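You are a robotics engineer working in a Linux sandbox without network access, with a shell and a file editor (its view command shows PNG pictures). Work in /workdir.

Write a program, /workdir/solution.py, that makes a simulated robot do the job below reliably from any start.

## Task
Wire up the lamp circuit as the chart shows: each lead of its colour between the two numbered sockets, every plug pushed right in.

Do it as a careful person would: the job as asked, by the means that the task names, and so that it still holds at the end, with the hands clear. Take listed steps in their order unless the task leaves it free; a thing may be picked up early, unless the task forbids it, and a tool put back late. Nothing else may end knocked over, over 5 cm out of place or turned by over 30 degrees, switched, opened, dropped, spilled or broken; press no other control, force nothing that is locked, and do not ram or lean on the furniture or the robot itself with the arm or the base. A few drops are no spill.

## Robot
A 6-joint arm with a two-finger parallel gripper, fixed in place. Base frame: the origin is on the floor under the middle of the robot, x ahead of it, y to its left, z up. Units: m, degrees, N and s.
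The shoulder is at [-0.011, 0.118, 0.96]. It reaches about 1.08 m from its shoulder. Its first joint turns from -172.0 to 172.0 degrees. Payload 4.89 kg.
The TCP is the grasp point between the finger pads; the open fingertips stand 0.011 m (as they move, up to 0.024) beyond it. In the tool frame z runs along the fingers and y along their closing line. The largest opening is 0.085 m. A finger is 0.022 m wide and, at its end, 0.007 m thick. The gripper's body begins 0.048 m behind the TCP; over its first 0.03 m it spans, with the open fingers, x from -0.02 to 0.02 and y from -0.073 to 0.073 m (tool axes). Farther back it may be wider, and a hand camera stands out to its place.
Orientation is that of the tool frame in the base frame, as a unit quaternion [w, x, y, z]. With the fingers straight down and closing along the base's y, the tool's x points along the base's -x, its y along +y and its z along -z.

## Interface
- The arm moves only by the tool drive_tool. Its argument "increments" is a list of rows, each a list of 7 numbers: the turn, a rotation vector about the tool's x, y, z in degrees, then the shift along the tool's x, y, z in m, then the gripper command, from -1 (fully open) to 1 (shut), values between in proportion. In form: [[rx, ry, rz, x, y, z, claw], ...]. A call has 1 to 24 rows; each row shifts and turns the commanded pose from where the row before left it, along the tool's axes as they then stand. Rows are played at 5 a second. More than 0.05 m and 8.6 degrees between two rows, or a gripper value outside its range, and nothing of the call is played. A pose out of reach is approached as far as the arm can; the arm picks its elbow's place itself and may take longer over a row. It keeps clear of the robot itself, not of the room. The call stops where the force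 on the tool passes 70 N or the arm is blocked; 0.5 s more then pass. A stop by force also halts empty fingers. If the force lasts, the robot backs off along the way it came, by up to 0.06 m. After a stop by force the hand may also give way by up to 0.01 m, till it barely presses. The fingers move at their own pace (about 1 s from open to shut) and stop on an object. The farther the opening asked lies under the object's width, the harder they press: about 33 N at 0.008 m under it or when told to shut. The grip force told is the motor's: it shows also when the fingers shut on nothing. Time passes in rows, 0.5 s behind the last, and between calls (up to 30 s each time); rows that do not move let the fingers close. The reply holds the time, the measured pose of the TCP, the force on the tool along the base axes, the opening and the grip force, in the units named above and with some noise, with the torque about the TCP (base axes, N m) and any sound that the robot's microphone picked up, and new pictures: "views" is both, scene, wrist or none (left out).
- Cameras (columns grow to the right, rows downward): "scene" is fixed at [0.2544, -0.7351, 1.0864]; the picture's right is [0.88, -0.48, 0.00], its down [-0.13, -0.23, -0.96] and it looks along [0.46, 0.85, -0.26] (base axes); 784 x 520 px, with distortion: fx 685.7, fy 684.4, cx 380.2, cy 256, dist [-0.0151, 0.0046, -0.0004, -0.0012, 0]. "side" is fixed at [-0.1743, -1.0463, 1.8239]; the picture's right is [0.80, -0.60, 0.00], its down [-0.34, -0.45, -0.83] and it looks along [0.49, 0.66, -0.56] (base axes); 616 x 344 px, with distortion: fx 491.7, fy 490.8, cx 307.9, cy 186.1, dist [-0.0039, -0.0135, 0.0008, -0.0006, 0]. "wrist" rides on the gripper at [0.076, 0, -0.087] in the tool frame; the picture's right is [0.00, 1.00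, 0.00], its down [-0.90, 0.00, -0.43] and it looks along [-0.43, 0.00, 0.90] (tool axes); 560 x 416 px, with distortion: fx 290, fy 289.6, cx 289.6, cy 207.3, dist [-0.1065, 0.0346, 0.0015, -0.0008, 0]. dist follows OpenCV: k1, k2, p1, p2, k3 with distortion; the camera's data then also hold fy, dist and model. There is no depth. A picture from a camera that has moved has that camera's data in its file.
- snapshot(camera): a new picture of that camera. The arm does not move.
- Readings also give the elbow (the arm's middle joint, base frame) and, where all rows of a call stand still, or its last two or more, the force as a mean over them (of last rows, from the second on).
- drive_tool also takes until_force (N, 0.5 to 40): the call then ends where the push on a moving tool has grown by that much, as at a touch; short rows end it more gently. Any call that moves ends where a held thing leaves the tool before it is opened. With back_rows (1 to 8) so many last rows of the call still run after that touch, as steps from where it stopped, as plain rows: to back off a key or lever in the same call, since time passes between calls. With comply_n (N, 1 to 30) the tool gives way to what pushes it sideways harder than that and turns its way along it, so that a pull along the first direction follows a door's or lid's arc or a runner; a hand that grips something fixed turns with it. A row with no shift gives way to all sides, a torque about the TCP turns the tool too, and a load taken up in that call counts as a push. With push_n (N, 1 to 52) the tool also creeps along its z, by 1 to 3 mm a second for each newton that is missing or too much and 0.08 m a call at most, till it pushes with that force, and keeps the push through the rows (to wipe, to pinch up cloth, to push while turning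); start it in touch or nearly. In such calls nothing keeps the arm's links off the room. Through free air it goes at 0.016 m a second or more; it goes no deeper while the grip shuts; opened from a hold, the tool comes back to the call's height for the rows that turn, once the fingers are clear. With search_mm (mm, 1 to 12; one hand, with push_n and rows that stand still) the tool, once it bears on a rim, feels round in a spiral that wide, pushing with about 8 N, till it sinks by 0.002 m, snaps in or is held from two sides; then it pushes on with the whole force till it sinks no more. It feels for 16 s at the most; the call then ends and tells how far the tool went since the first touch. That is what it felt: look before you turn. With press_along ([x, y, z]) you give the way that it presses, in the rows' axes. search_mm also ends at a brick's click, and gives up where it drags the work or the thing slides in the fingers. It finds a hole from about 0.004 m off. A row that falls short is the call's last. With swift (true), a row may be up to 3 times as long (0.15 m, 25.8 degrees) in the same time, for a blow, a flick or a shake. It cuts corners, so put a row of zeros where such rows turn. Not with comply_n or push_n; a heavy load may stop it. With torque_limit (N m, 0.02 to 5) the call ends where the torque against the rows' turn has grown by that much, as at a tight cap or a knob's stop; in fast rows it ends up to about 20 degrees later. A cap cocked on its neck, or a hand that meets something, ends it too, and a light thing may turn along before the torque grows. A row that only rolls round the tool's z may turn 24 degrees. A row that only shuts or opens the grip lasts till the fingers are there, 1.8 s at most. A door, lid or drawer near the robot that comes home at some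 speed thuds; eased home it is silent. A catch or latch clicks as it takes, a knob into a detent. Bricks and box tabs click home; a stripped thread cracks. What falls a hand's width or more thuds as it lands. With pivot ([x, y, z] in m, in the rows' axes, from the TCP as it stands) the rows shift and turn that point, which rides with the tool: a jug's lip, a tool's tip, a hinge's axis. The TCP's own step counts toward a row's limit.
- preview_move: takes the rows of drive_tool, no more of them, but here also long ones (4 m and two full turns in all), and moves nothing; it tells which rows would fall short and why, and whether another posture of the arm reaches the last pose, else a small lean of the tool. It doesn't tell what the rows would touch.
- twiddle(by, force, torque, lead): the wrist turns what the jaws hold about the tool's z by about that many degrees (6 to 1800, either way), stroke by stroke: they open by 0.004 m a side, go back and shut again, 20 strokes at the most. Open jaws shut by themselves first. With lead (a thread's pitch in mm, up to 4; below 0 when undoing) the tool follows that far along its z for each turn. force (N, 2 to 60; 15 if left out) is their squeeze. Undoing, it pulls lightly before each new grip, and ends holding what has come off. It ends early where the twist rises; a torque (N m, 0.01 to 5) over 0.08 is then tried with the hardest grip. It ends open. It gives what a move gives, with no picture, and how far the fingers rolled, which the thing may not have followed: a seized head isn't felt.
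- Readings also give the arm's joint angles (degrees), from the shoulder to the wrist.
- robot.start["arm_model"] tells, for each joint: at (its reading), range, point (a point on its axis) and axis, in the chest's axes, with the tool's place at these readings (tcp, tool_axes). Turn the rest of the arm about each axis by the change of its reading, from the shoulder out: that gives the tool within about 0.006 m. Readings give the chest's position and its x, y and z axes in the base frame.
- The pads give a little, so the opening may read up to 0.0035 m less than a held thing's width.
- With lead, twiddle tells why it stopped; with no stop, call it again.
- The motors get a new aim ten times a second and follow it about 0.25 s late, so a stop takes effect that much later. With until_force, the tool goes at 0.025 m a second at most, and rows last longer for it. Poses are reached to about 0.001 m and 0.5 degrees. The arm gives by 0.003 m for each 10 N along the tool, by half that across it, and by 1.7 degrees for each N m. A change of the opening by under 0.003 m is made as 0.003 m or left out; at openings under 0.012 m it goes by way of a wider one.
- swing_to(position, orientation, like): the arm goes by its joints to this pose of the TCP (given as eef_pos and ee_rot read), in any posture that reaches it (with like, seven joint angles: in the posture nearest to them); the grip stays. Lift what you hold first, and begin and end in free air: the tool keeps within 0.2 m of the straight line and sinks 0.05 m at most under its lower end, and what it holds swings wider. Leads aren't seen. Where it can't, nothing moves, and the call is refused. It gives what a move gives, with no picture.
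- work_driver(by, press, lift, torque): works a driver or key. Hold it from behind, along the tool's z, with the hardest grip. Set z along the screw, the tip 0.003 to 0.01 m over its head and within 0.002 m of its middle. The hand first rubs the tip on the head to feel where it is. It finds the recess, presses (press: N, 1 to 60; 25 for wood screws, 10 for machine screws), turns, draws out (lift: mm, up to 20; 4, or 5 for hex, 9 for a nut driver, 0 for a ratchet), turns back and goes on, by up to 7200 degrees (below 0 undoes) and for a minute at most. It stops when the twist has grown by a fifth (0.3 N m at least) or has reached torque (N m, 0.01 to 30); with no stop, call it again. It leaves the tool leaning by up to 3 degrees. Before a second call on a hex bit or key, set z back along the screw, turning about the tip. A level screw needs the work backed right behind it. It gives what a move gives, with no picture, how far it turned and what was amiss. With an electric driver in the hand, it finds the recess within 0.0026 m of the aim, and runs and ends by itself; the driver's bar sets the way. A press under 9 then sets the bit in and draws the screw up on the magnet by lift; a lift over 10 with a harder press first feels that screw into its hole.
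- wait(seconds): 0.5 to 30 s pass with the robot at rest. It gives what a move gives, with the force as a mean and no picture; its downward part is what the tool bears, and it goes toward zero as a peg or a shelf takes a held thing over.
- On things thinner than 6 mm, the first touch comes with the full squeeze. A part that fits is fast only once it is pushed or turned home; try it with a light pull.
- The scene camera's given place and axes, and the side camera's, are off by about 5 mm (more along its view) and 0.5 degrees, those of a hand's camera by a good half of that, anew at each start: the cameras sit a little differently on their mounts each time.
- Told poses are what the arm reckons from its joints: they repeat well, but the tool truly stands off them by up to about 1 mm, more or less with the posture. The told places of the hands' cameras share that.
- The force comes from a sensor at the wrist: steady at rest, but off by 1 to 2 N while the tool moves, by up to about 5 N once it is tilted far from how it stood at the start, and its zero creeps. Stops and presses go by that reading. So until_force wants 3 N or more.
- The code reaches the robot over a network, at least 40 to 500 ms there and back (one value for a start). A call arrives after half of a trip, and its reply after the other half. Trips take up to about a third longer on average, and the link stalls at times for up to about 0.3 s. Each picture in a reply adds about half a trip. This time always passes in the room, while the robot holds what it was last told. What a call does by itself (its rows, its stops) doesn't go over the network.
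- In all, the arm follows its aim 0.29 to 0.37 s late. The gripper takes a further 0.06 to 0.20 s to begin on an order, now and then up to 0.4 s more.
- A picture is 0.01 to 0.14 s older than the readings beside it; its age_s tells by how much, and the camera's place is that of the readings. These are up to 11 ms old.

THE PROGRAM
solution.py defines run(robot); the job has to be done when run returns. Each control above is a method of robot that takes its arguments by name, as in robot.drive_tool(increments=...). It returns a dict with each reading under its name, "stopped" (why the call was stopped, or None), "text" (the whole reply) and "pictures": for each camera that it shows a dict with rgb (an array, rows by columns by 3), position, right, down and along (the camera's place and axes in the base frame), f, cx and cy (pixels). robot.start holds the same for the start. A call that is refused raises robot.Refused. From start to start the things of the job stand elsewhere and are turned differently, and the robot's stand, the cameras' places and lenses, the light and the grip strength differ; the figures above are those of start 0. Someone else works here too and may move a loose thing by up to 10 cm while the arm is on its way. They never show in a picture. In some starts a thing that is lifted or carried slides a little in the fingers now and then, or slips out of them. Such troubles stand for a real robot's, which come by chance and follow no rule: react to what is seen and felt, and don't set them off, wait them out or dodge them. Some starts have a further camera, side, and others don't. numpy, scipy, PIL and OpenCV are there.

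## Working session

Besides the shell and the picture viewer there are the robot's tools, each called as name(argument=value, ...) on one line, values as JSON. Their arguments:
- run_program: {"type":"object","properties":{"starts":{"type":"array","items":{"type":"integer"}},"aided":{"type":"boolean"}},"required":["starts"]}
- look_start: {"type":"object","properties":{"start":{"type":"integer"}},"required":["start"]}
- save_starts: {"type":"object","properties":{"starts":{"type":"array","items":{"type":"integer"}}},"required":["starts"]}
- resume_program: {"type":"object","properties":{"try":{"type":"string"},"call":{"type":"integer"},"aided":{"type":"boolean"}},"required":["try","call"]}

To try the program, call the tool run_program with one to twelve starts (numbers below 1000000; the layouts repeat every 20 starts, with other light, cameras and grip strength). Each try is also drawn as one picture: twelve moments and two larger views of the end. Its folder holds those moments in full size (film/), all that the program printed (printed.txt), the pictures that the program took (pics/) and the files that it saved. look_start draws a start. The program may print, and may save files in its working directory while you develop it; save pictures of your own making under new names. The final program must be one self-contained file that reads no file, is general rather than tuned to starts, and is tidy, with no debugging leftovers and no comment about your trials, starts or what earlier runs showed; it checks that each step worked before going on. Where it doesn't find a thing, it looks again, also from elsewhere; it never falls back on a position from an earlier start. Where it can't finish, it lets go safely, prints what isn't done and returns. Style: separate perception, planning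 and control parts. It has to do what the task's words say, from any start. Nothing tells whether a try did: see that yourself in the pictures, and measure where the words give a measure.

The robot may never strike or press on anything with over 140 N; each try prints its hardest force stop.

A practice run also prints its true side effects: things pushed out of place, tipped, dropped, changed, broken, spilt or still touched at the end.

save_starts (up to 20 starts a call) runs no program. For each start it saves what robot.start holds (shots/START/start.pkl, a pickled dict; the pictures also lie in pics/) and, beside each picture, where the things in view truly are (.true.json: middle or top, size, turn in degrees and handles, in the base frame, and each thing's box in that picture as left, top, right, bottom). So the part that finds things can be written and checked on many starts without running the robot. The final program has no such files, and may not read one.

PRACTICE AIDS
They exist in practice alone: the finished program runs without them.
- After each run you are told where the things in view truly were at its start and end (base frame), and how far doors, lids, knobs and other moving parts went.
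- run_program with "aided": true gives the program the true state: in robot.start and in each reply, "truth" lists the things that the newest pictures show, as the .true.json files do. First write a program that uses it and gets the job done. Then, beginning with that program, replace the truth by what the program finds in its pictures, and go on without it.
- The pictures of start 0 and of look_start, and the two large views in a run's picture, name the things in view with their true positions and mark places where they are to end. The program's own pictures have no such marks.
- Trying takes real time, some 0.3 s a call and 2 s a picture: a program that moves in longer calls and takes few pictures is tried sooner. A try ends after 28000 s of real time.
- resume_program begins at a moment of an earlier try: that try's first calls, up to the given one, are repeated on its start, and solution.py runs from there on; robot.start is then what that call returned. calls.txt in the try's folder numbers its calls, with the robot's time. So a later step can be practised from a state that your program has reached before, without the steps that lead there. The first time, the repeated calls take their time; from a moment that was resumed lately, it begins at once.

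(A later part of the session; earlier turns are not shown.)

View /workdir/v/scene0.png

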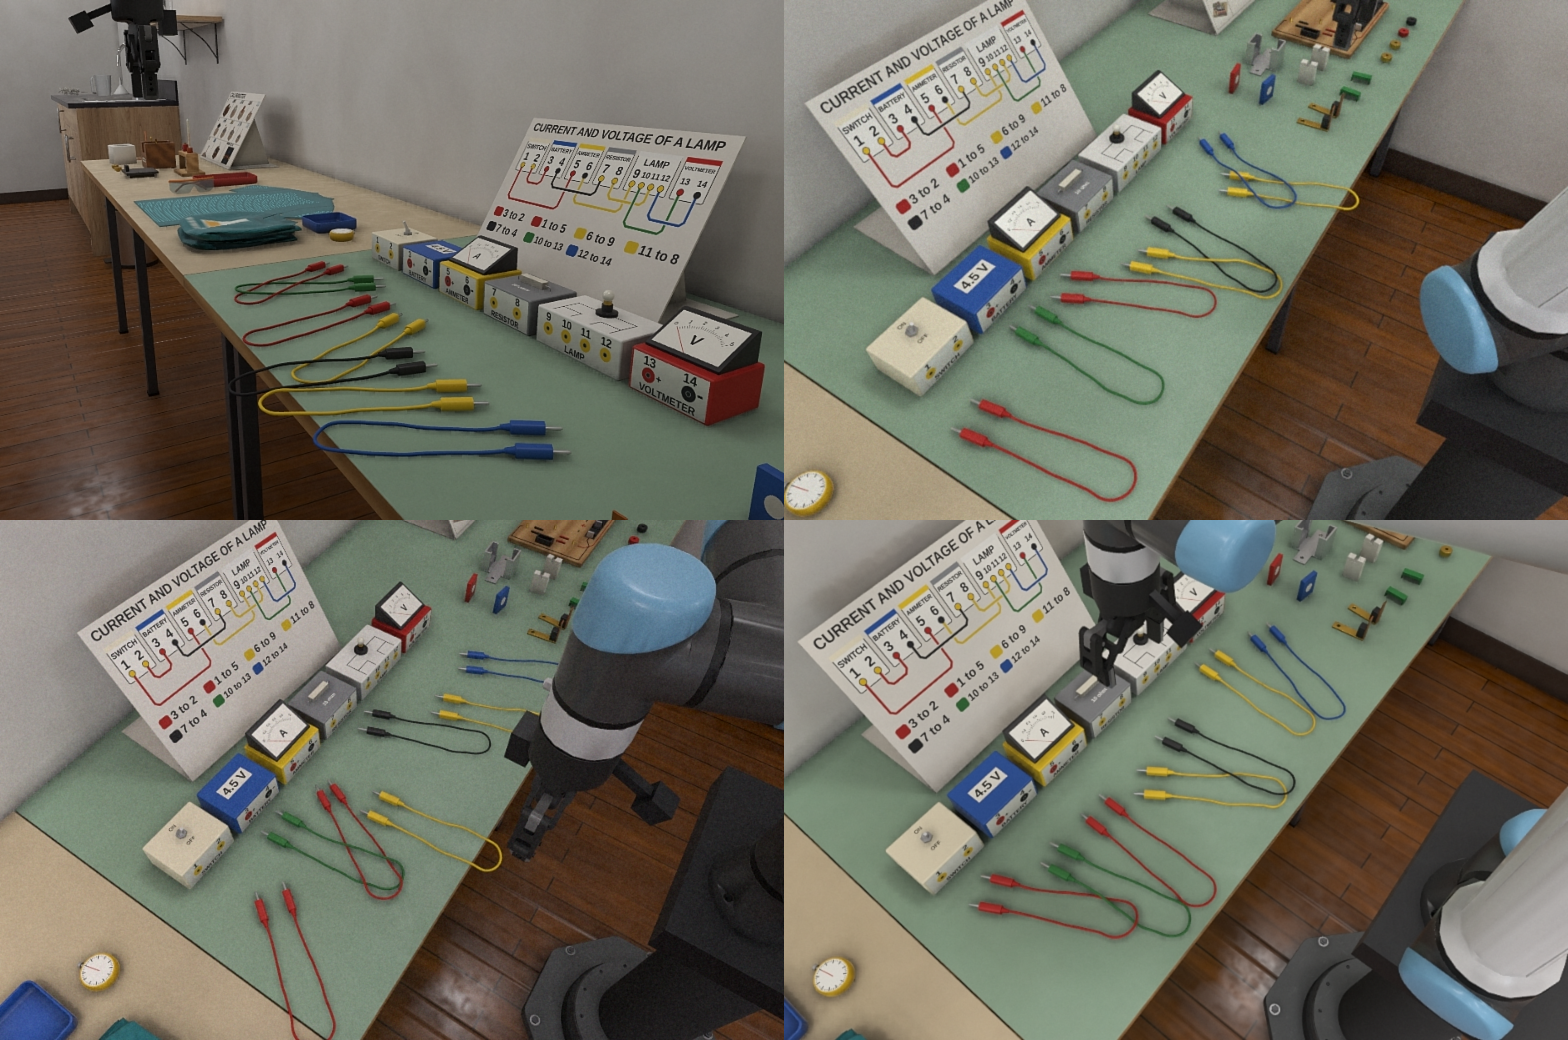

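View /workdir/v/scene1.png

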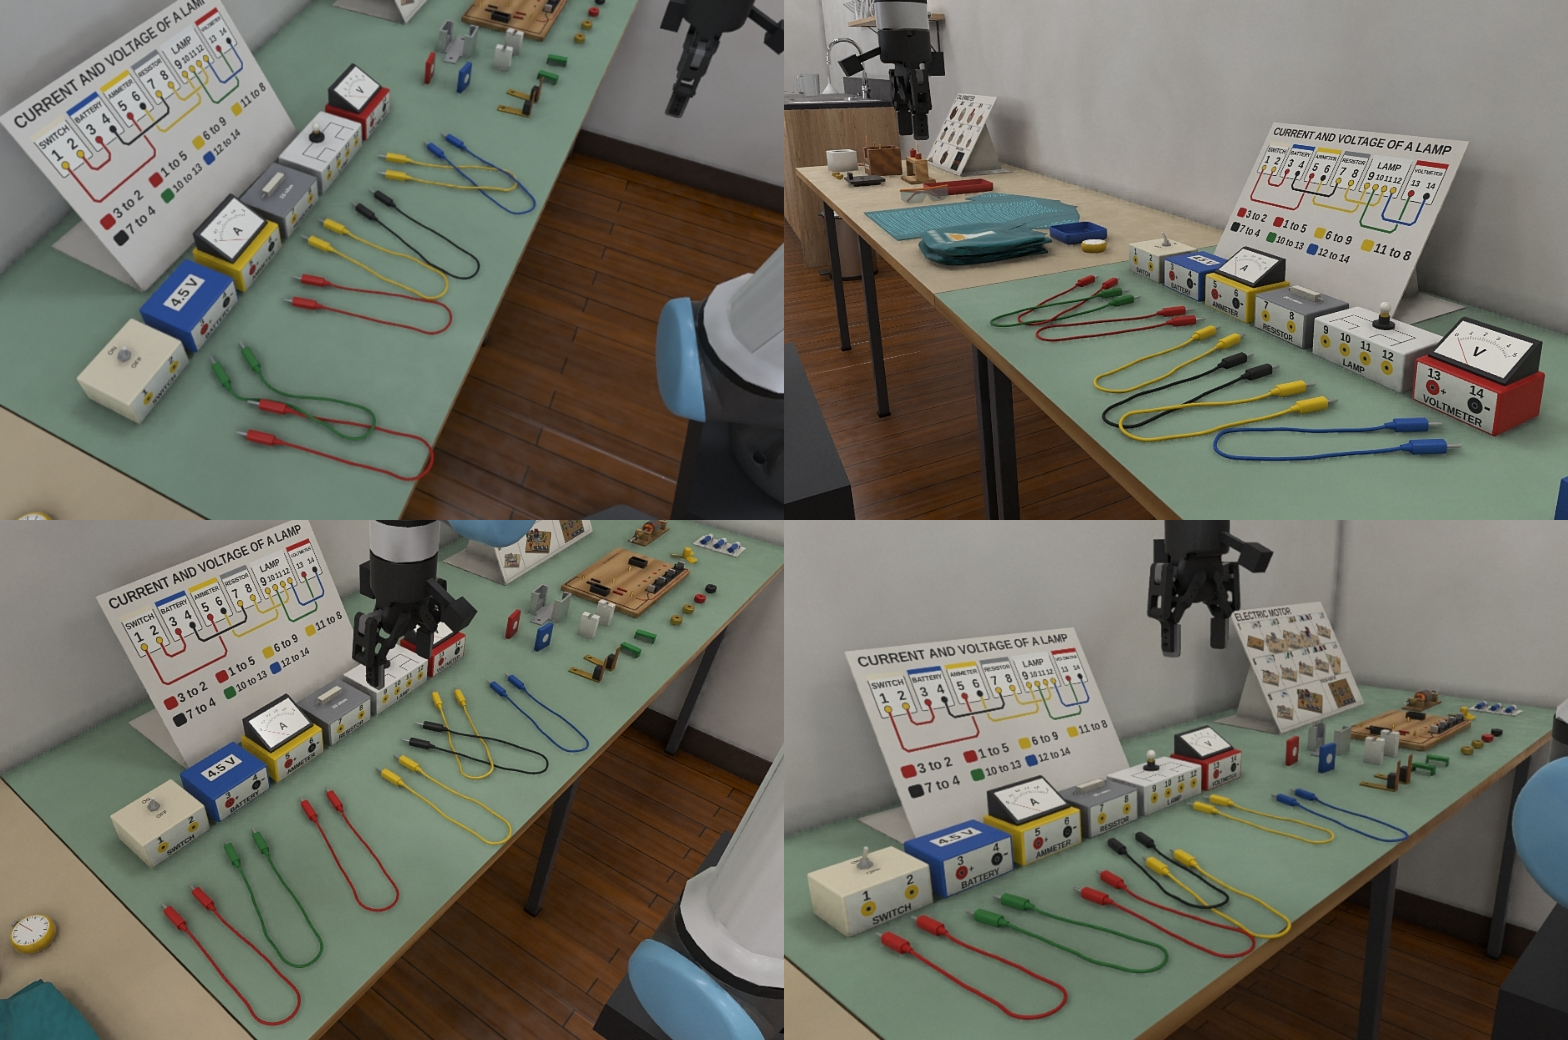

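View /workdir/v/scene2.png

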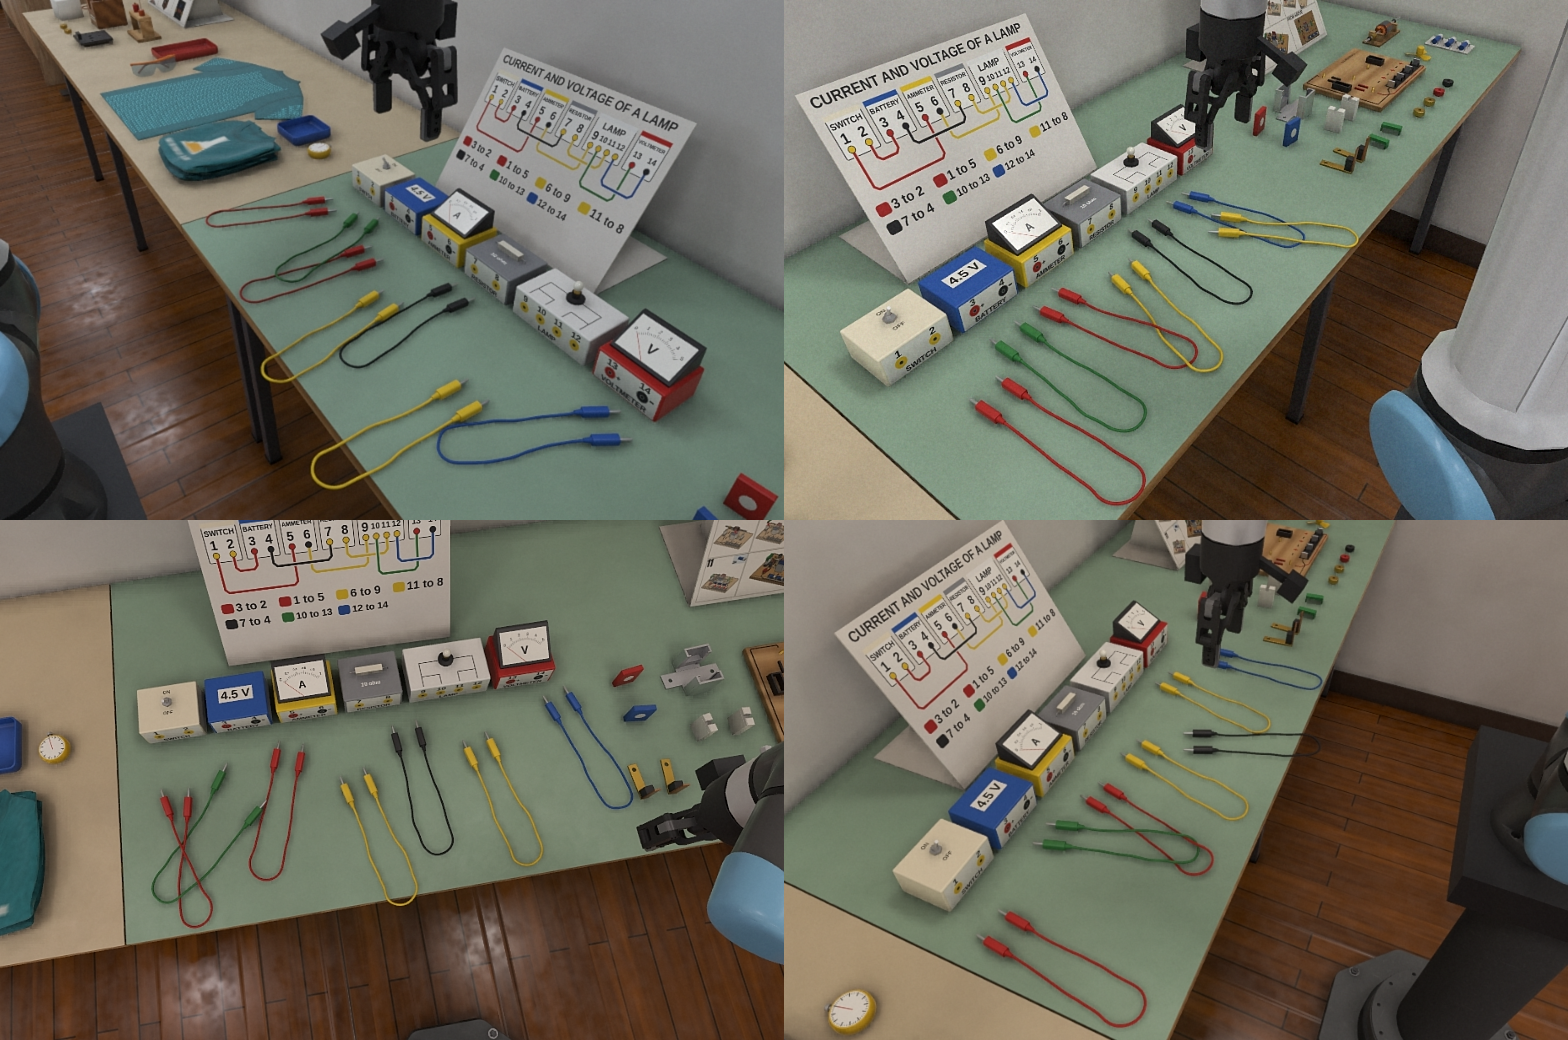

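View /workdir/v/scene3.png

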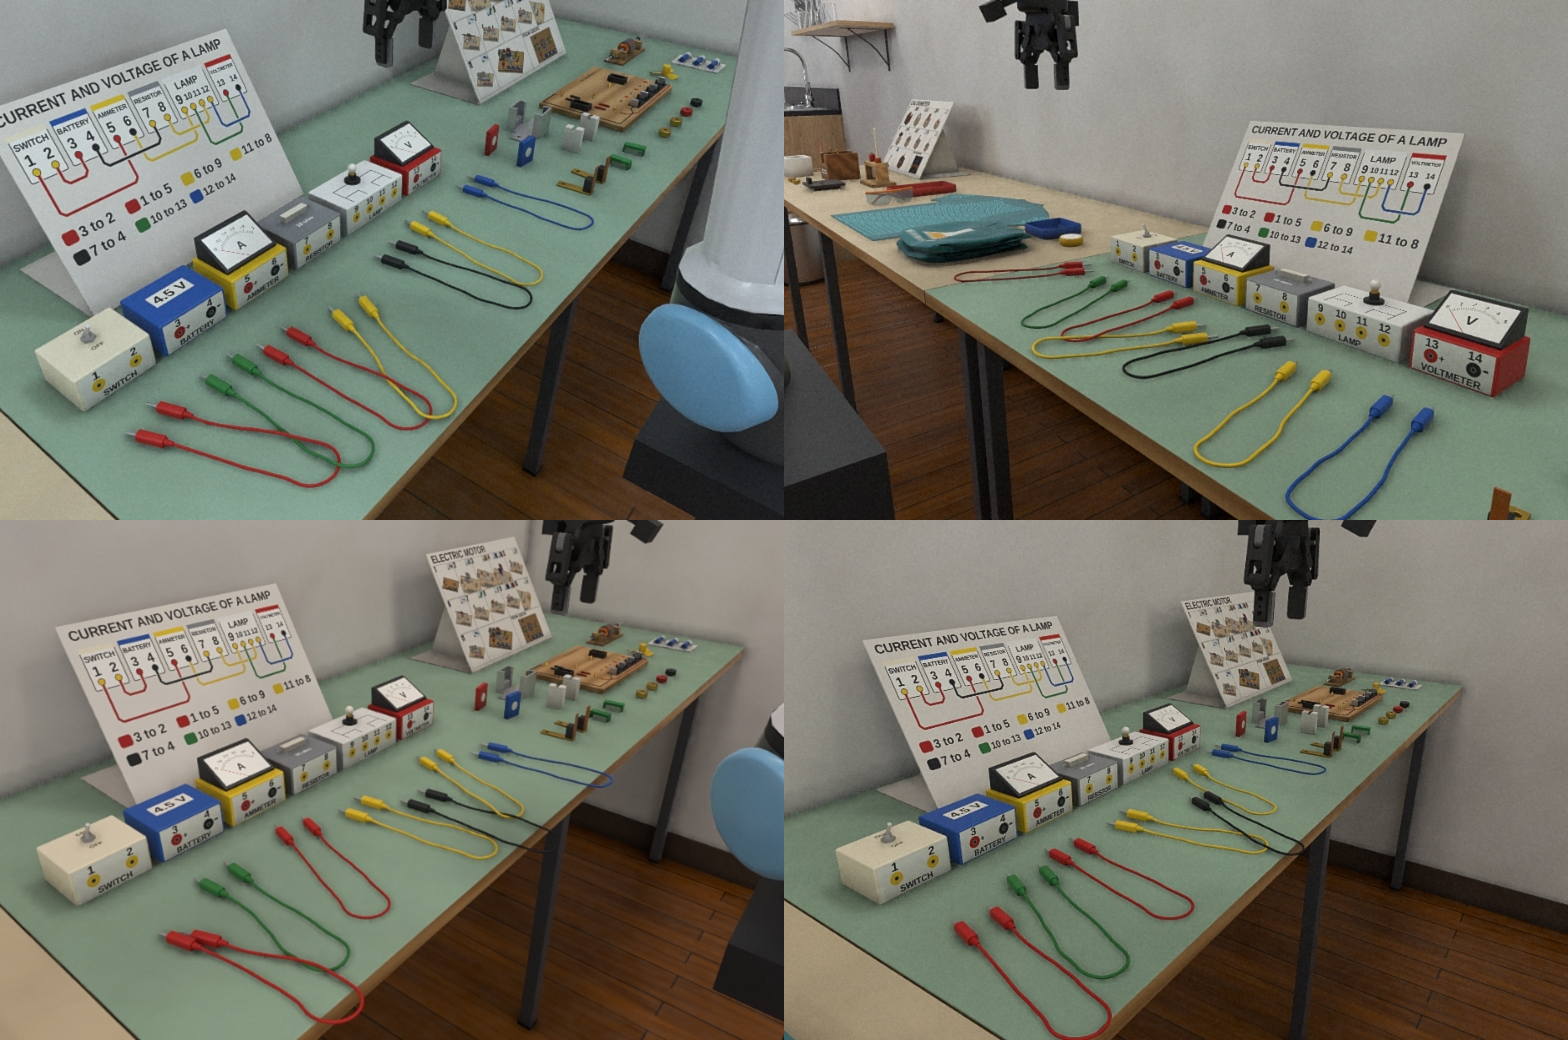

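View /workdir/v/scene4.png

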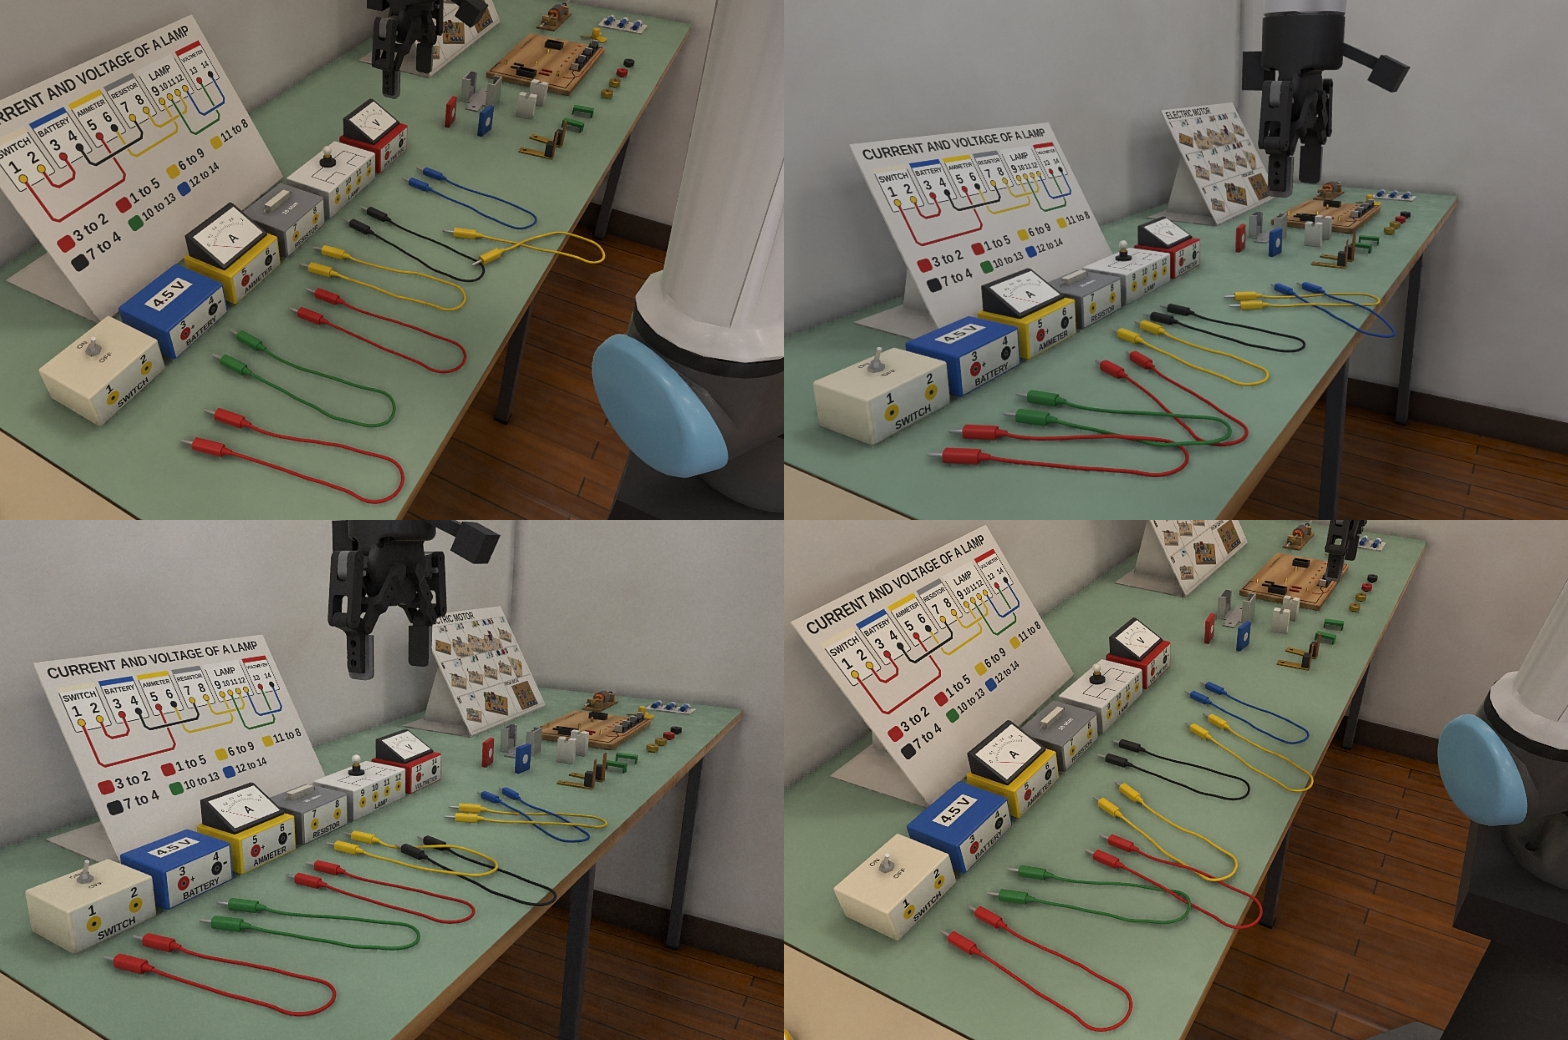

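```bash
cd /workdir; python3 -c "
import pickle,json
for i in range(20):
    seen={}
    for c in ['scene','side','wrist']:
        for t in json.load(open(f'/workdir/shots/{i}/pics/000_{c}.true.json'))['things']:
            if 'plug' in t['name']: seen[tuple(t['centre'])]=t
    print(i,' '.join(f\"{t['name'][0]}({t['centre'][0]:.2f},{t['centre'][1]:.2f},{t['centre'][2]:.3f},{t['yaw']+90:.0f})\" for t in seen.values()))
"
python3 -c "
import cv2, numpy as np
ims=[cv2.imread(f'/workdir/shots/{i}/pics/000_wrist.png') for i in [3,6,7,12,16,11]]
cv2.imwrite('/workdir/v/w.png',np.vstack([np.hstack(ims[:3]),np.hstack(ims[3:])]))
"
for i in 0 1 2 3 4 5; do cat shots/$i/pics/000_wrist.json; echo; done
```

```text
0 r(0.71,0.16,0.746,13) r(0.72,0.12,0.746,13) r(0.72,0.37,0.746,22) r(0.74,0.34,0.746,22) y(0.67,-0.15,0.746,-26) y(0.65,-0.19,0.746,-26) y(0.70,0.07,0.746,26) y(0.72,0.03,0.746,27) b(0.66,-0.04,0.747,-14) b(0.65,-0.09,0.746,-10)
1 r(0.67,0.21,0.746,27) r(0.69,0.16,0.746,27) r(0.65,0.45,0.746,9) r(0.65,0.41,0.746,9) y(0.57,-0.14,0.746,22) y(0.58,-0.18,0.746,22) y(0.62,0.10,0.746,17) y(0.61,0.06,0.746,21) b(0.64,0.00,0.746,-7) b(0.62,-0.04,0.746,-8)
2 r(0.72,0.19,0.746,-30) r(0.71,0.17,0.746,-22) r(0.68,0.41,0.746,-34) r(0.66,0.37,0.746,-34) y(0.64,-0.09,0.746,20) y(0.65,-0.13,0.746,20) y(0.62,0.18,0.746,6) y(0.63,0.13,0.746,6) b(0.73,0.02,0.746,20) b(0.74,-0.02,0.746,20)
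3 r(0.58,0.21,0.746,-1) r(0.58,0.16,0.746,-1) r(0.61,0.41,0.746,29) r(0.63,0.37,0.746,25) y(0.63,-0.15,0.746,-3) y(0.63,-0.20,0.746,-3) y(0.55,0.11,0.746,34) y(0.57,0.07,0.746,34) b(0.58,0.01,0.746,9) b(0.59,-0.03,0.746,8)
4 r(0.71,0.04,0.746,13) r(0.72,-0.00,0.746,13) r(0.65,0.24,0.746,13) r(0.66,0.20,0.746,13) y(0.71,-0.27,0.746,13) y(0.72,-0.32,0.746,13) y(0.74,-0.07,0.746,-4) y(0.74,-0.12,0.746,-4) b(0.71,-0.17,0.746,-17) b(0.70,-0.21,0.746,-18)
5 r(0.68,0.09,0.746,-15) r(0.67,0.05,0.746,-15) r(0.64,0.31,0.746,25) r(0.67,0.28,0.746,32) y(0.64,-0.20,0.746,-11) y(0.63,-0.25,0.746,-12) y(0.67,-0.00,0.746,13) y(0.68,-0.05,0.746,13) b(0.64,-0.10,0.746,5) b(0.64,-0.14,0.746,0)
6 r(0.66,0.12,0.746,-19) r(0.65,0.07,0.746,-19) r(0.65,0.37,0.746,-2) r(0.65,0.33,0.746,-3) y(0.69,-0.24,0.746,-37) y(0.67,-0.27,0.746,-36) y(0.62,-0.02,0.746,0) y(0.62,-0.07,0.746,0) b(0.64,-0.12,0.747,20) b(0.65,-0.17,0.746,23)
7 r(0.61,0.16,0.746,5) r(0.62,0.12,0.746,-9) r(0.69,0.37,0.746,5) r(0.70,0.33,0.746,5) y(0.69,-0.16,0.746,1) y(0.69,-0.20,0.746,1) y(0.61,0.05,0.746,-16) y(0.59,0.01,0.746,-16) b(0.69,0.04,0.746,-19) b(0.68,-0.01,0.746,-19)
8 r(0.63,0.29,0.746,-6) r(0.62,0.24,0.746,-6) r(0.65,0.48,0.746,-22) r(0.64,0.43,0.746,-22) y(0.56,-0.06,0.746,-1) y(0.56,-0.10,0.746,-1) y(0.57,0.17,0.746,10) y(0.58,0.12,0.746,10) b(0.69,0.12,0.746,-3) b(0.68,0.07,0.746,-3)
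9 r(0.67,0.08,0.746,9) r(0.68,0.03,0.746,8) r(0.61,0.24,0.746,2) r(0.62,0.20,0.746,2) y(0.58,-0.24,0.747,31) y(0.60,-0.28,0.746,24) y(0.64,-0.04,0.746,-16) y(0.64,-0.08,0.746,-18) b(0.69,-0.14,0.746,-10) b(0.68,-0.18,0.746,-10)
10 r(0.78,0.27,0.746,-18) r(0.77,0.23,0.746,-18) r(0.72,0.47,0.746,194) r(0.72,0.43,0.746,172) y(0.72,-0.07,0.746,12) y(0.73,-0.11,0.746,12) y(0.69,0.16,0.746,13) y(0.70,0.12,0.746,13) b(0.77,0.06,0.746,4) b(0.78,0.01,0.746,4)
11 r(0.71,0.19,0.746,-12) r(0.70,0.15,0.746,-14) r(0.71,0.46,0.746,-6) r(0.70,0.42,0.746,-6) y(0.73,-0.14,0.746,-12) y(0.72,-0.18,0.746,-12) y(0.70,0.07,0.746,-14) y(0.69,0.03,0.746,-14) b(0.60,-0.00,0.746,24) b(0.62,-0.04,0.746,24)
12 r(0.59,0.24,0.746,4) r(0.59,0.19,0.746,2) r(0.60,0.42,0.746,23) r(0.62,0.38,0.746,21) y(0.61,-0.12,0.746,-5) y(0.61,-0.16,0.746,-5) y(0.57,0.13,0.746,-15) y(0.56,0.09,0.746,-22) b(0.59,-0.01,0.746,8) b(0.60,-0.06,0.746,8)
13 r(0.68,0.05,0.746,6) r(0.69,0.01,0.746,4) r(0.67,0.30,0.746,-29) r(0.65,0.26,0.746,-29) y(0.61,-0.26,0.746,15) y(0.63,-0.30,0.746,15) y(0.62,-0.07,0.746,-23) y(0.60,-0.11,0.746,-25) b(0.69,-0.15,0.746,-22) b(0.67,-0.19,0.746,-22)
14 r(0.72,0.23,0.746,-17) r(0.70,0.19,0.746,-17) r(0.65,0.45,0.746,16) r(0.63,0.43,0.746,22) y(0.69,-0.09,0.746,-16) y(0.69,-0.13,0.746,-19) y(0.68,0.12,0.746,9) y(0.68,0.08,0.746,9) b(0.62,0.04,0.746,6) b(0.62,-0.00,0.746,9)
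15 r(0.80,0.19,0.746,-8) r(0.79,0.14,0.746,-8) r(0.76,0.38,0.746,-13) r(0.75,0.33,0.746,-13) y(0.84,-0.18,0.746,-27) y(0.82,-0.22,0.746,-27) y(0.78,0.06,0.746,14) y(0.79,0.02,0.746,8) b(0.74,-0.08,0.746,-23) b(0.73,-0.12,0.746,-22)
16 r(0.59,0.03,0.746,3) r(0.60,-0.02,0.746,3) r(0.57,0.26,0.746,15) r(0.58,0.21,0.746,9) y(0.49,-0.25,0.746,18) y(0.43,-0.21,0.747,64) y(0.64,-0.06,0.746,8) y(0.64,-0.10,0.746,8) b(0.64,-0.18,0.746,-8) b(0.64,-0.23,0.746,-8)
17 r(0.73,0.24,0.746,-19) r(0.71,0.20,0.746,-25) r(0.75,0.47,0.746,24) r(0.77,0.43,0.746,24) y(0.67,-0.06,0.746,34) y(0.70,-0.10,0.746,34) y(0.77,0.14,0.746,-15) y(0.76,0.09,0.746,-15) b(0.77,0.06,0.746,-6) b(0.76,0.01,0.746,-6)
18 r(0.71,0.13,0.746,7) r(0.71,0.08,0.746,7) r(0.73,0.38,0.746,14) r(0.74,0.33,0.746,14) y(0.66,-0.18,0.746,26) y(0.67,-0.22,0.746,23) y(0.73,0.02,0.746,5) y(0.74,-0.03,0.746,5) b(0.65,-0.03,0.746,-12) b(0.64,-0.07,0.746,-12)
19 r(0.59,0.23,0.746,-5) r(0.59,0.19,0.746,-3) r(0.68,0.42,0.746,-5) r(0.67,0.37,0.746,-5) y(0.60,-0.10,0.746,-21) y(0.59,-0.14,0.746,-21) y(0.64,0.13,0.746,-19) y(0.63,0.09,0.746,-21) b(0.69,0.03,0.746,0) b(0.69,-0.01,0.746,0)
{"position": [0.3742, 0.389, 1.1466], "right": [0.0005, 1.0, 0.0009], "down": [0.9027, -0.0007, 0.4303], "along": [0.4303, 0.0006, -0.9027], "f": 290.0, "cx": 289.6, "cy": 207.3, "fy": 289.6, "dist": [-0.1065, 0.0346, 0.0015, -0.0008, 0], "model": "radial", "age_s": 0.091}
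{"position": [0.3652, -0.1675, 1.172], "right": [0.001, 1.0, -0.0], "down": [0.9021, -0.001, 0.4315], "along": [0.4315, -0.0004, -0.9021], "f": 290.0, "cx": 289.6, "cy": 207.3, "fy": 289.6, "dist": [-0.1065, 0.0346, 0.0015, -0.0008, 0], "model": "radial", "age_s": 0.038}
{"position": [0.2981, 0.2444, 1.1615], "right": [0.0051, 1.0, 0.0015], "down": [0.901, -0.0052, 0.4337], "along": [0.4337, -0.0009, -0.901], "f": 290.0, "cx": 289.6, "cy": 207.3, "fy": 289.6, "dist": [-0.1065, 0.0346, 0.0015, -0.0008, 0], "model": "radial", "age_s": 0.085}
{"position": [0.51, 0.0911, 1.125], "right": [-0.0017, 1.0, 0.0015], "down": [0.9027, 0.001, 0.4303], "along": [0.4303, 0.002, -0.9027], "f": 290.0, "cx": 289.6, "cy": 207.3, "fy": 289.6, "dist": [-0.1065, 0.0346, 0.0015, -0.0008, 0], "model": "radial", "age_s": 0.038}
{"position": [0.2397, -0.3312, 1.0946], "right": [0.0016, 1.0, -0.0009], "down": [0.9032, -0.0011, 0.4292], "along": [0.4292, -0.0016, -0.9032], "f": 290.0, "cx": 289.6, "cy": 207.3, "fy": 289.6, "dist": [-0.1065, 0.0346, 0.0015, -0.0008, 0], "model": "radial", "age_s": 0.019}
{"position": [0.3139, 0.4054, 1.0995], "right": [-0.0009, 1.0, 0.0008], "down": [0.9021, 0.0005, 0.4315], "along": [0.4315, 0.0011, -0.9021], "f": 290.0, "cx": 289.6, "cy": 207.3, "fy": 289.6, "dist": [-0.1065, 0.0346, 0.0015, -0.0008, 0], "model": "radial", "age_s": 0.085}
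```

View /workdir/v/w.png

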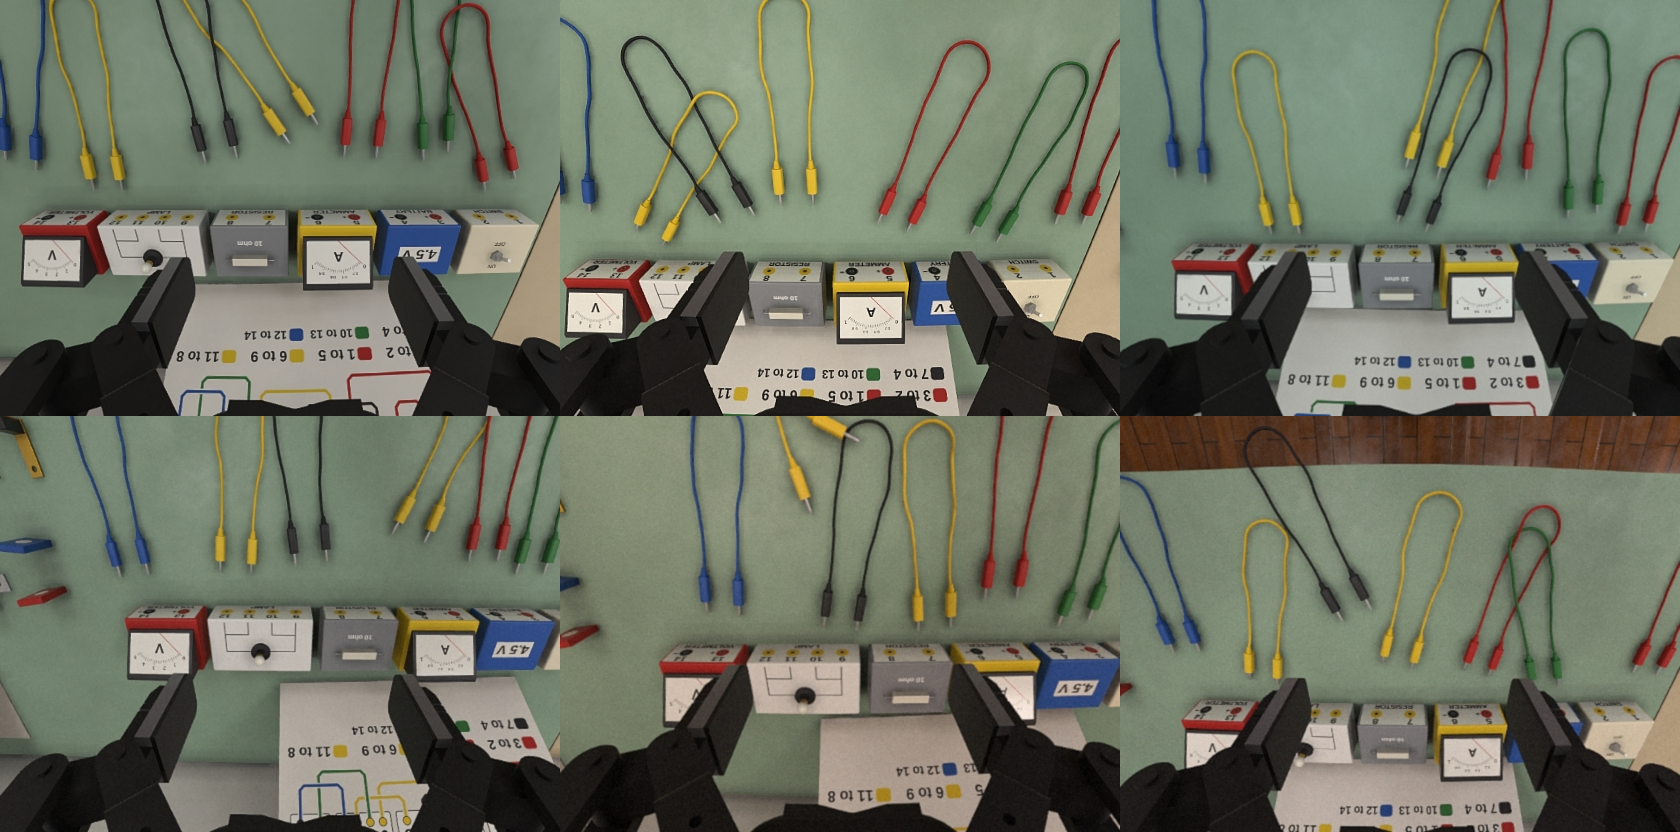

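```bash
mkdir -p /workdir/dev; cd /workdir; cat > dev/lib0.py <<'EOF'
import numpy as np, cv2, pickle, json, time
from scipy.spatial.transform import Rotation as Rot

def quat_R(q): return Rot.from_quat([q[1],q[2],q[3],q[0]]).as_matrix()
DOWN=np.diag([-1.,1.,-1.])
def hand(yaw=0,tilt=0):
    return Rot.from_euler('z',yaw,degrees=True).as_matrix()@Rot.from_euler('y',-tilt,degrees=True).as_matrix()@DOWN
class Cam:
    def __init__(s,p):
        s.rgb=p.get('rgb'); s.pos=np.array(p['position'],float)
        R=np.array([p['right'],p['down'],p['along']],float)
        u,_,vt=np.linalg.svd(R); s.R=u@vt
        s.K=np.array([[p['f'],0,p['cx']],[0,p.get('fy',p['f']),p['cy']],[0,0,1.]])
        s.d=np.array(p.get('dist',[0]*5),float)
    def project(s,P):
        P=np.asarray(P,float); c=(P-s.pos)@s.R.T
        x=c[...,0]/c[...,2]; y=c[...,1]/c[...,2]; r2=x*x+y*y
        k1,k2,p1,p2,k3=s.d; g=1+r2*(k1+r2*(k2+r2*k3))
        xd=x*g+2*p1*x*y+p2*(r2+2*x*x); yd=y*g+p1*(r2+2*y*y)+2*p2*x*y
        return np.stack([xd*s.K[0,0]+s.K[0,2],yd*s.K[1,1]+s.K[1,2]],-1)
    def rays(s,px):
        px=np.asarray(px,float).reshape(-1,1,2)
        n=cv2.undistortPointsIter(px,s.K,s.d,None,None,(3,30,1e-9)).reshape(-1,2)
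        v=np.c_[n,np.ones(len(n))]@s.R
        return v/np.linalg.norm(v,axis=1,keepdims=True)
    def on_z(s,px,z):
        v=s.rays(px); return s.pos+v*((z-s.pos[2])/v[:,2])[:,None]
def load(path):
    p=json.load(open(path+'.json')); p['rgb']=cv2.imread(path+'.png')[:,:,::-1].copy(); return Cam(p)
class Arm:
    def __init__(s,robot):
        s.r=robot; s.last=robot.start; s.claw=-1
    @property
    def p(s): return np.array(s.last['eef_pos'])
    @property
    def R(s): return quat_R(s.last['ee_rot'])
    def rows(s,p,R,step=0.04,turn=8,p0=None,R0=None):
        p0=s.p if p0 is None else p0; R0=s.R if R0 is None else R0
        rv=Rot.from_matrix(R0.T@R).as_rotvec()
        n=int(max(1,np.ceil(np.linalg.norm(p-p0)/step),np.ceil(np.degrees(np.linalg.norm(rv))/turn)))
        out=[]
        for i in range(n):
            Ri=R0@Rot.from_rotvec(rv*i/n).as_matrix()
            out.append([*np.degrees(rv/n),*(Ri.T@(p-p0)/n),s.claw])
        return [[float(v) for v in r] for r in out]
    def go(s,p,R=None,step=0.04,hold=0,**k):
        R=s.R if R is None else R; p=np.array(p,float)
        rows=s.rows(p,R,step)+[[0]*6+[s.claw]]*hold
        while len(rows)>24:
            s.last=s.r.drive_tool(increments=rows[:24]); rows=rows[24:]
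        s.last=s.r.drive_tool(increments=rows,**k)
        l=s.last
        print('go',np.round(p,4),'err mm',np.round((s.p-p)*1e3,1),'deg %.2f'%np.degrees(Rot.from_matrix(s.R.T@R).magnitude()),'t',l['time_s'],'F',l['force'],'w',l['grip_width'],l['grasp_force'],l['stopped'])
        return l
    def grip(s,w,**k):
        s.claw=float(np.clip(1-2*w/0.085,-1,1))
        s.last=s.r.drive_tool(increments=[[0]*6+[s.claw]]*2,**k)
        print('grip',w,s.last['grip_width'],s.last['grasp_force'],s.last['force'],s.last['time_s'])
        return s.last
EOF
python3 -c "
import sys; sys.path.insert(0,'dev')
from lib0 import *
c=load('shots/0/pics/000_scene')
print(c.on_z([[372,258],[400,272],[628,386],[706,424],[760,408],[537,340],[615,380]],0.74))
"
cat > solution.py <<'EOF'
import sys; sys.path.insert(0,'/workdir/dev')
from lib0 import *
def run(robot):
    a=Arm(robot); t0=time.time()
    a.go([0.62,0.05,1.08],hand(0,0),views='wrist'); print(a.last['text'])
    a.go([0.66,0.05,1.00],hand(0,45),views='wrist')
    a.go([0.80,0.05,0.98],hand(0,50),views='wrist')
    a.go([0.70,0.28,0.90],hand(0,25))
    for y in [0.28,0.14,0.0,-0.14]:
        a.go([0.77,y,0.83],hand(0,25),views='wrist')
    a.go([0.67,-0.17,0.83],hand(0,0),views='both')
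    a.grip(0.03,views='both')
    a.grip(0.0,views='both')
    print(time.time()-t0)
EOF
```

```text
[[ 0.84176715  0.37996838  0.74      ]
 [ 0.8415932   0.27323606  0.74      ]
 [ 0.84076414 -0.2451455   0.74      ]
 [ 0.8423969  -0.34527158  0.74      ]
 [ 0.92293597 -0.35069912  0.74      ]
 [ 0.84217828 -0.08891293  0.74      ]
 [ 0.83977413 -0.22673794  0.74      ]]
```

run_program(starts=[0])

```text
start 0: the program ran to its end; ended at 21 s after 11 calls; force stops 0; side effects: none; picture: runs/002_start0/film.png
truly, at the start (base frame, m): red lead middle [0.588, 0.113, 0.742]; red plug middle [0.708, 0.163, 0.746], turned -77.0 degrees; red plug middle [0.718, 0.12, 0.746], turned -77.0 degrees; red lead middle [0.619, 0.298, 0.744]; red plug middle [0.724, 0.372, 0.746], turned -68.0 degrees; red plug middle [0.744, 0.337, 0.746], turned -68.0 degrees; yellow lead middle [0.541, -0.115, 0.742]; yellow plug middle [0.666, -0.152, 0.746], turned -116.0 degrees; yellow plug middle [0.646, -0.192, 0.746], turned -116.0 degrees; yellow lead middle [0.6, -0.01, 0.742]; yellow plug middle [0.704, 0.067, 0.746], turned -64.0 degrees; yellow plug middle [0.724, 0.028, 0.746], turned -63.0 degrees; black lead middle [0.53, -0.036, 0.742]; black plug middle [0.659, -0.044, 0.747], turned -104.0 degrees; black plug middle [0.65, -0.089, 0.746], turned -100.0 degrees; green lead middle [0.636, 0.287, 0.743]
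truly, at the end (base frame, m): red lead middle [0.588, 0.113, 0.742]; red plug middle [0.708, 0.163, 0.746], turned -77.0 degrees; red plug middle [0.718, 0.12, 0.746], turned -77.0 degrees; red lead middle [0.619, 0.298, 0.744]; red plug middle [0.724, 0.372, 0.746], turned -68.0 degrees; red plug middle [0.744, 0.337, 0.746], turned -68.0 degrees; yellow lead middle [0.541, -0.115, 0.742]; yellow plug middle [0.666, -0.152, 0.746], turned -116.0 degrees; yellow plug middle [0.646, -0.192, 0.746], turned -116.0 degrees; yellow lead middle [0.6, -0.01, 0.742]; yellow plug middle [0.704, 0.067, 0.746], turned -64.0 degrees; yellow plug middle [0.724, 0.028, 0.746], turned -63.0 degrees; black lead middle [0.53, -0.036, 0.742]; black plug middle [0.659, -0.044, 0.747], turned -104.0 degrees; black plug middle [0.65, -0.089, 0.746], turned -100.0 degrees; green lead middle [0.636, 0.287, 0.743]
go [0.62 0.05 1.08] err mm [-0.2 -0.1  0. ] deg 0.16 t 2.8 F [-0.1, 0.1, 0.4] w 0.0853 0.0 None
time_s: 2.8
eef_pos: [0.6198, 0.0499, 1.08]
ee_rot: [-0.001, 0.0, 1.0, 0.001]
force: [-0.1, 0.1, 0.4]
torque: [-0.02, -0.01, 0.0]
grip_width: 0.0853
grasp_force: 0.0
joint angles: [-8.7, 7.9, 0.0, 90.7, 98.6, 89.9, -8.7]
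elbow: [0.1193, -0.002, 1.381]
joints allow a turn about the tool's z of: [180.0, -160.0]
chest position: [0.0001, -0.0, 0.9602]
chest axes: [[1.0, -0.0001, 0.0], [0.0001, 1.0, 0.0], [0.0, 0.0, 1.0]]
go [0.66 0.05 1.  ] err mm [-0.1  0.6 -0.6] deg 0.23 t 4.7 F [-1.1, -0.8, 0.9] w 0.0853 0.0 None
go [0.8  0.05 0.98] err mm [-0.2 -0.2  0.8] deg 0.15 t 6.2 F [-1.0, -0.2, 0.1] w 0.0853 0.0 None
go [0.7  0.28 0.9 ] err mm [-0.8  0.6  0.1] deg 0.42 t 8.2 F [-0.6, -0.7, 0.1] w 0.0853 0.0 None
go [0.77 0.28 0.83] err mm [ 0.1  0.1 -0.6] deg 0.63 t 9.5 F [-0.6, -0.4, 0.3] w 0.0853 0.1 None
go [0.77 0.14 0.83] err mm [0.  0.  1.2] deg 0.37 t 10.9 F [-0.6, -0.7, 0.4] w 0.0853 0.0 None
go [0.77 0.   0.83] err mm [-0.6 -0.2 -0.3] deg 0.24 t 12.4 F [-1.1, -0.1, 0.1] w 0.0853 0.1 None
go [ 0.77 -0.14  0.83] err mm [0.3 0.9 1.1] deg 0.27 t 14.7 F [-0.6, 0.0, -0.3] w 0.0853 0.0 None
go [ 0.67 -0.17  0.83] err mm [-0.4 -0.8 -0.1] deg 0.36 t 17.0 F [1.1, -0.4, 0.2] w 0.0853 0.0 None
grip 0.03 0.0299 0.0 [0.2, 0.0, 0.8] 18.9
grip 0.0 0.0 25.4 [0.6, -0.1, 0.4] 20.9
13.647752285003662
```

```bash
cd /workdir; ls runs/002_start0 runs/002_start0/pics | head -60; cat runs/002_start0/calls.txt | cut -c1-200; cat > dev/mont.py <<'EOF'
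import sys,cv2,numpy as np
def mont(ims,cols,out,scale=1):
    h=max(i.shape[0] for i in ims); w=max(i.shape[1] for i in ims)
    ims=[cv2.copyMakeBorder(i,0,h-i.shape[0],0,w-i.shape[1],cv2.BORDER_CONSTANT) for i in ims]
    while len(ims)%cols: ims.append(np.zeros_like(ims[0]))
    m=np.vstack([np.hstack(ims[i:i+cols]) for i in range(0,len(ims),cols)])
    if scale!=1: m=cv2.resize(m,None,fx=scale,fy=scale,interpolation=cv2.INTER_AREA if scale<1 else cv2.INTER_CUBIC)
    cv2.imwrite(out,m)
if __name__=='__main__':
    ims=[]
    for f in sys.argv[4:]:
        i=cv2.imread(f)
        if 'wrist' in f: i=np.ascontiguousarray(i[::-1,::-1])
        cv2.putText(i,f.split('/')[-1][:-4],(4,14),0,0.5,(255,0,255),1); ims.append(i)
    mont(ims,int(sys.argv[2]),sys.argv[1],float(sys.argv[3]))
EOF
python3 dev/mont.py v/a.png 3 1 $(ls runs/002_start0/pics/*wrist.png | tail -9)
```

```text
runs/002_start0:
calls.txt
film
film.png
pics
printed.txt
solution.py

runs/002_start0/pics:
000_scene.json
000_scene.png
000_side.json
000_side.png
000_wrist.json
000_wrist.png
001_wrist.json
001_wrist.png
002_wrist.json
002_wrist.png
003_wrist.json
003_wrist.png
006_wrist.json
006_wrist.png
007_wrist.json
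007_wrist.png
008_wrist.json
008_wrist.png
010_wrist.json
010_wrist.png
011_scene.json
011_scene.png
011_wrist.json
011_wrist.png
012_scene.json
012_scene.png
012_wrist.json
012_wrist.png
013_scene.json
013_scene.png
013_wrist.json
013_wrist.png
1 2.8 s drive_tool
2 4.7 s drive_tool
3 6.2 s drive_tool
4 8.2 s drive_tool
5 9.5 s drive_tool
6 10.9 s drive_tool
7 12.4 s drive_tool
8 14.7 s drive_tool
9 17.0 s drive_tool
10 18.9 s drive_tool
11 20.9 s drive_tool
```

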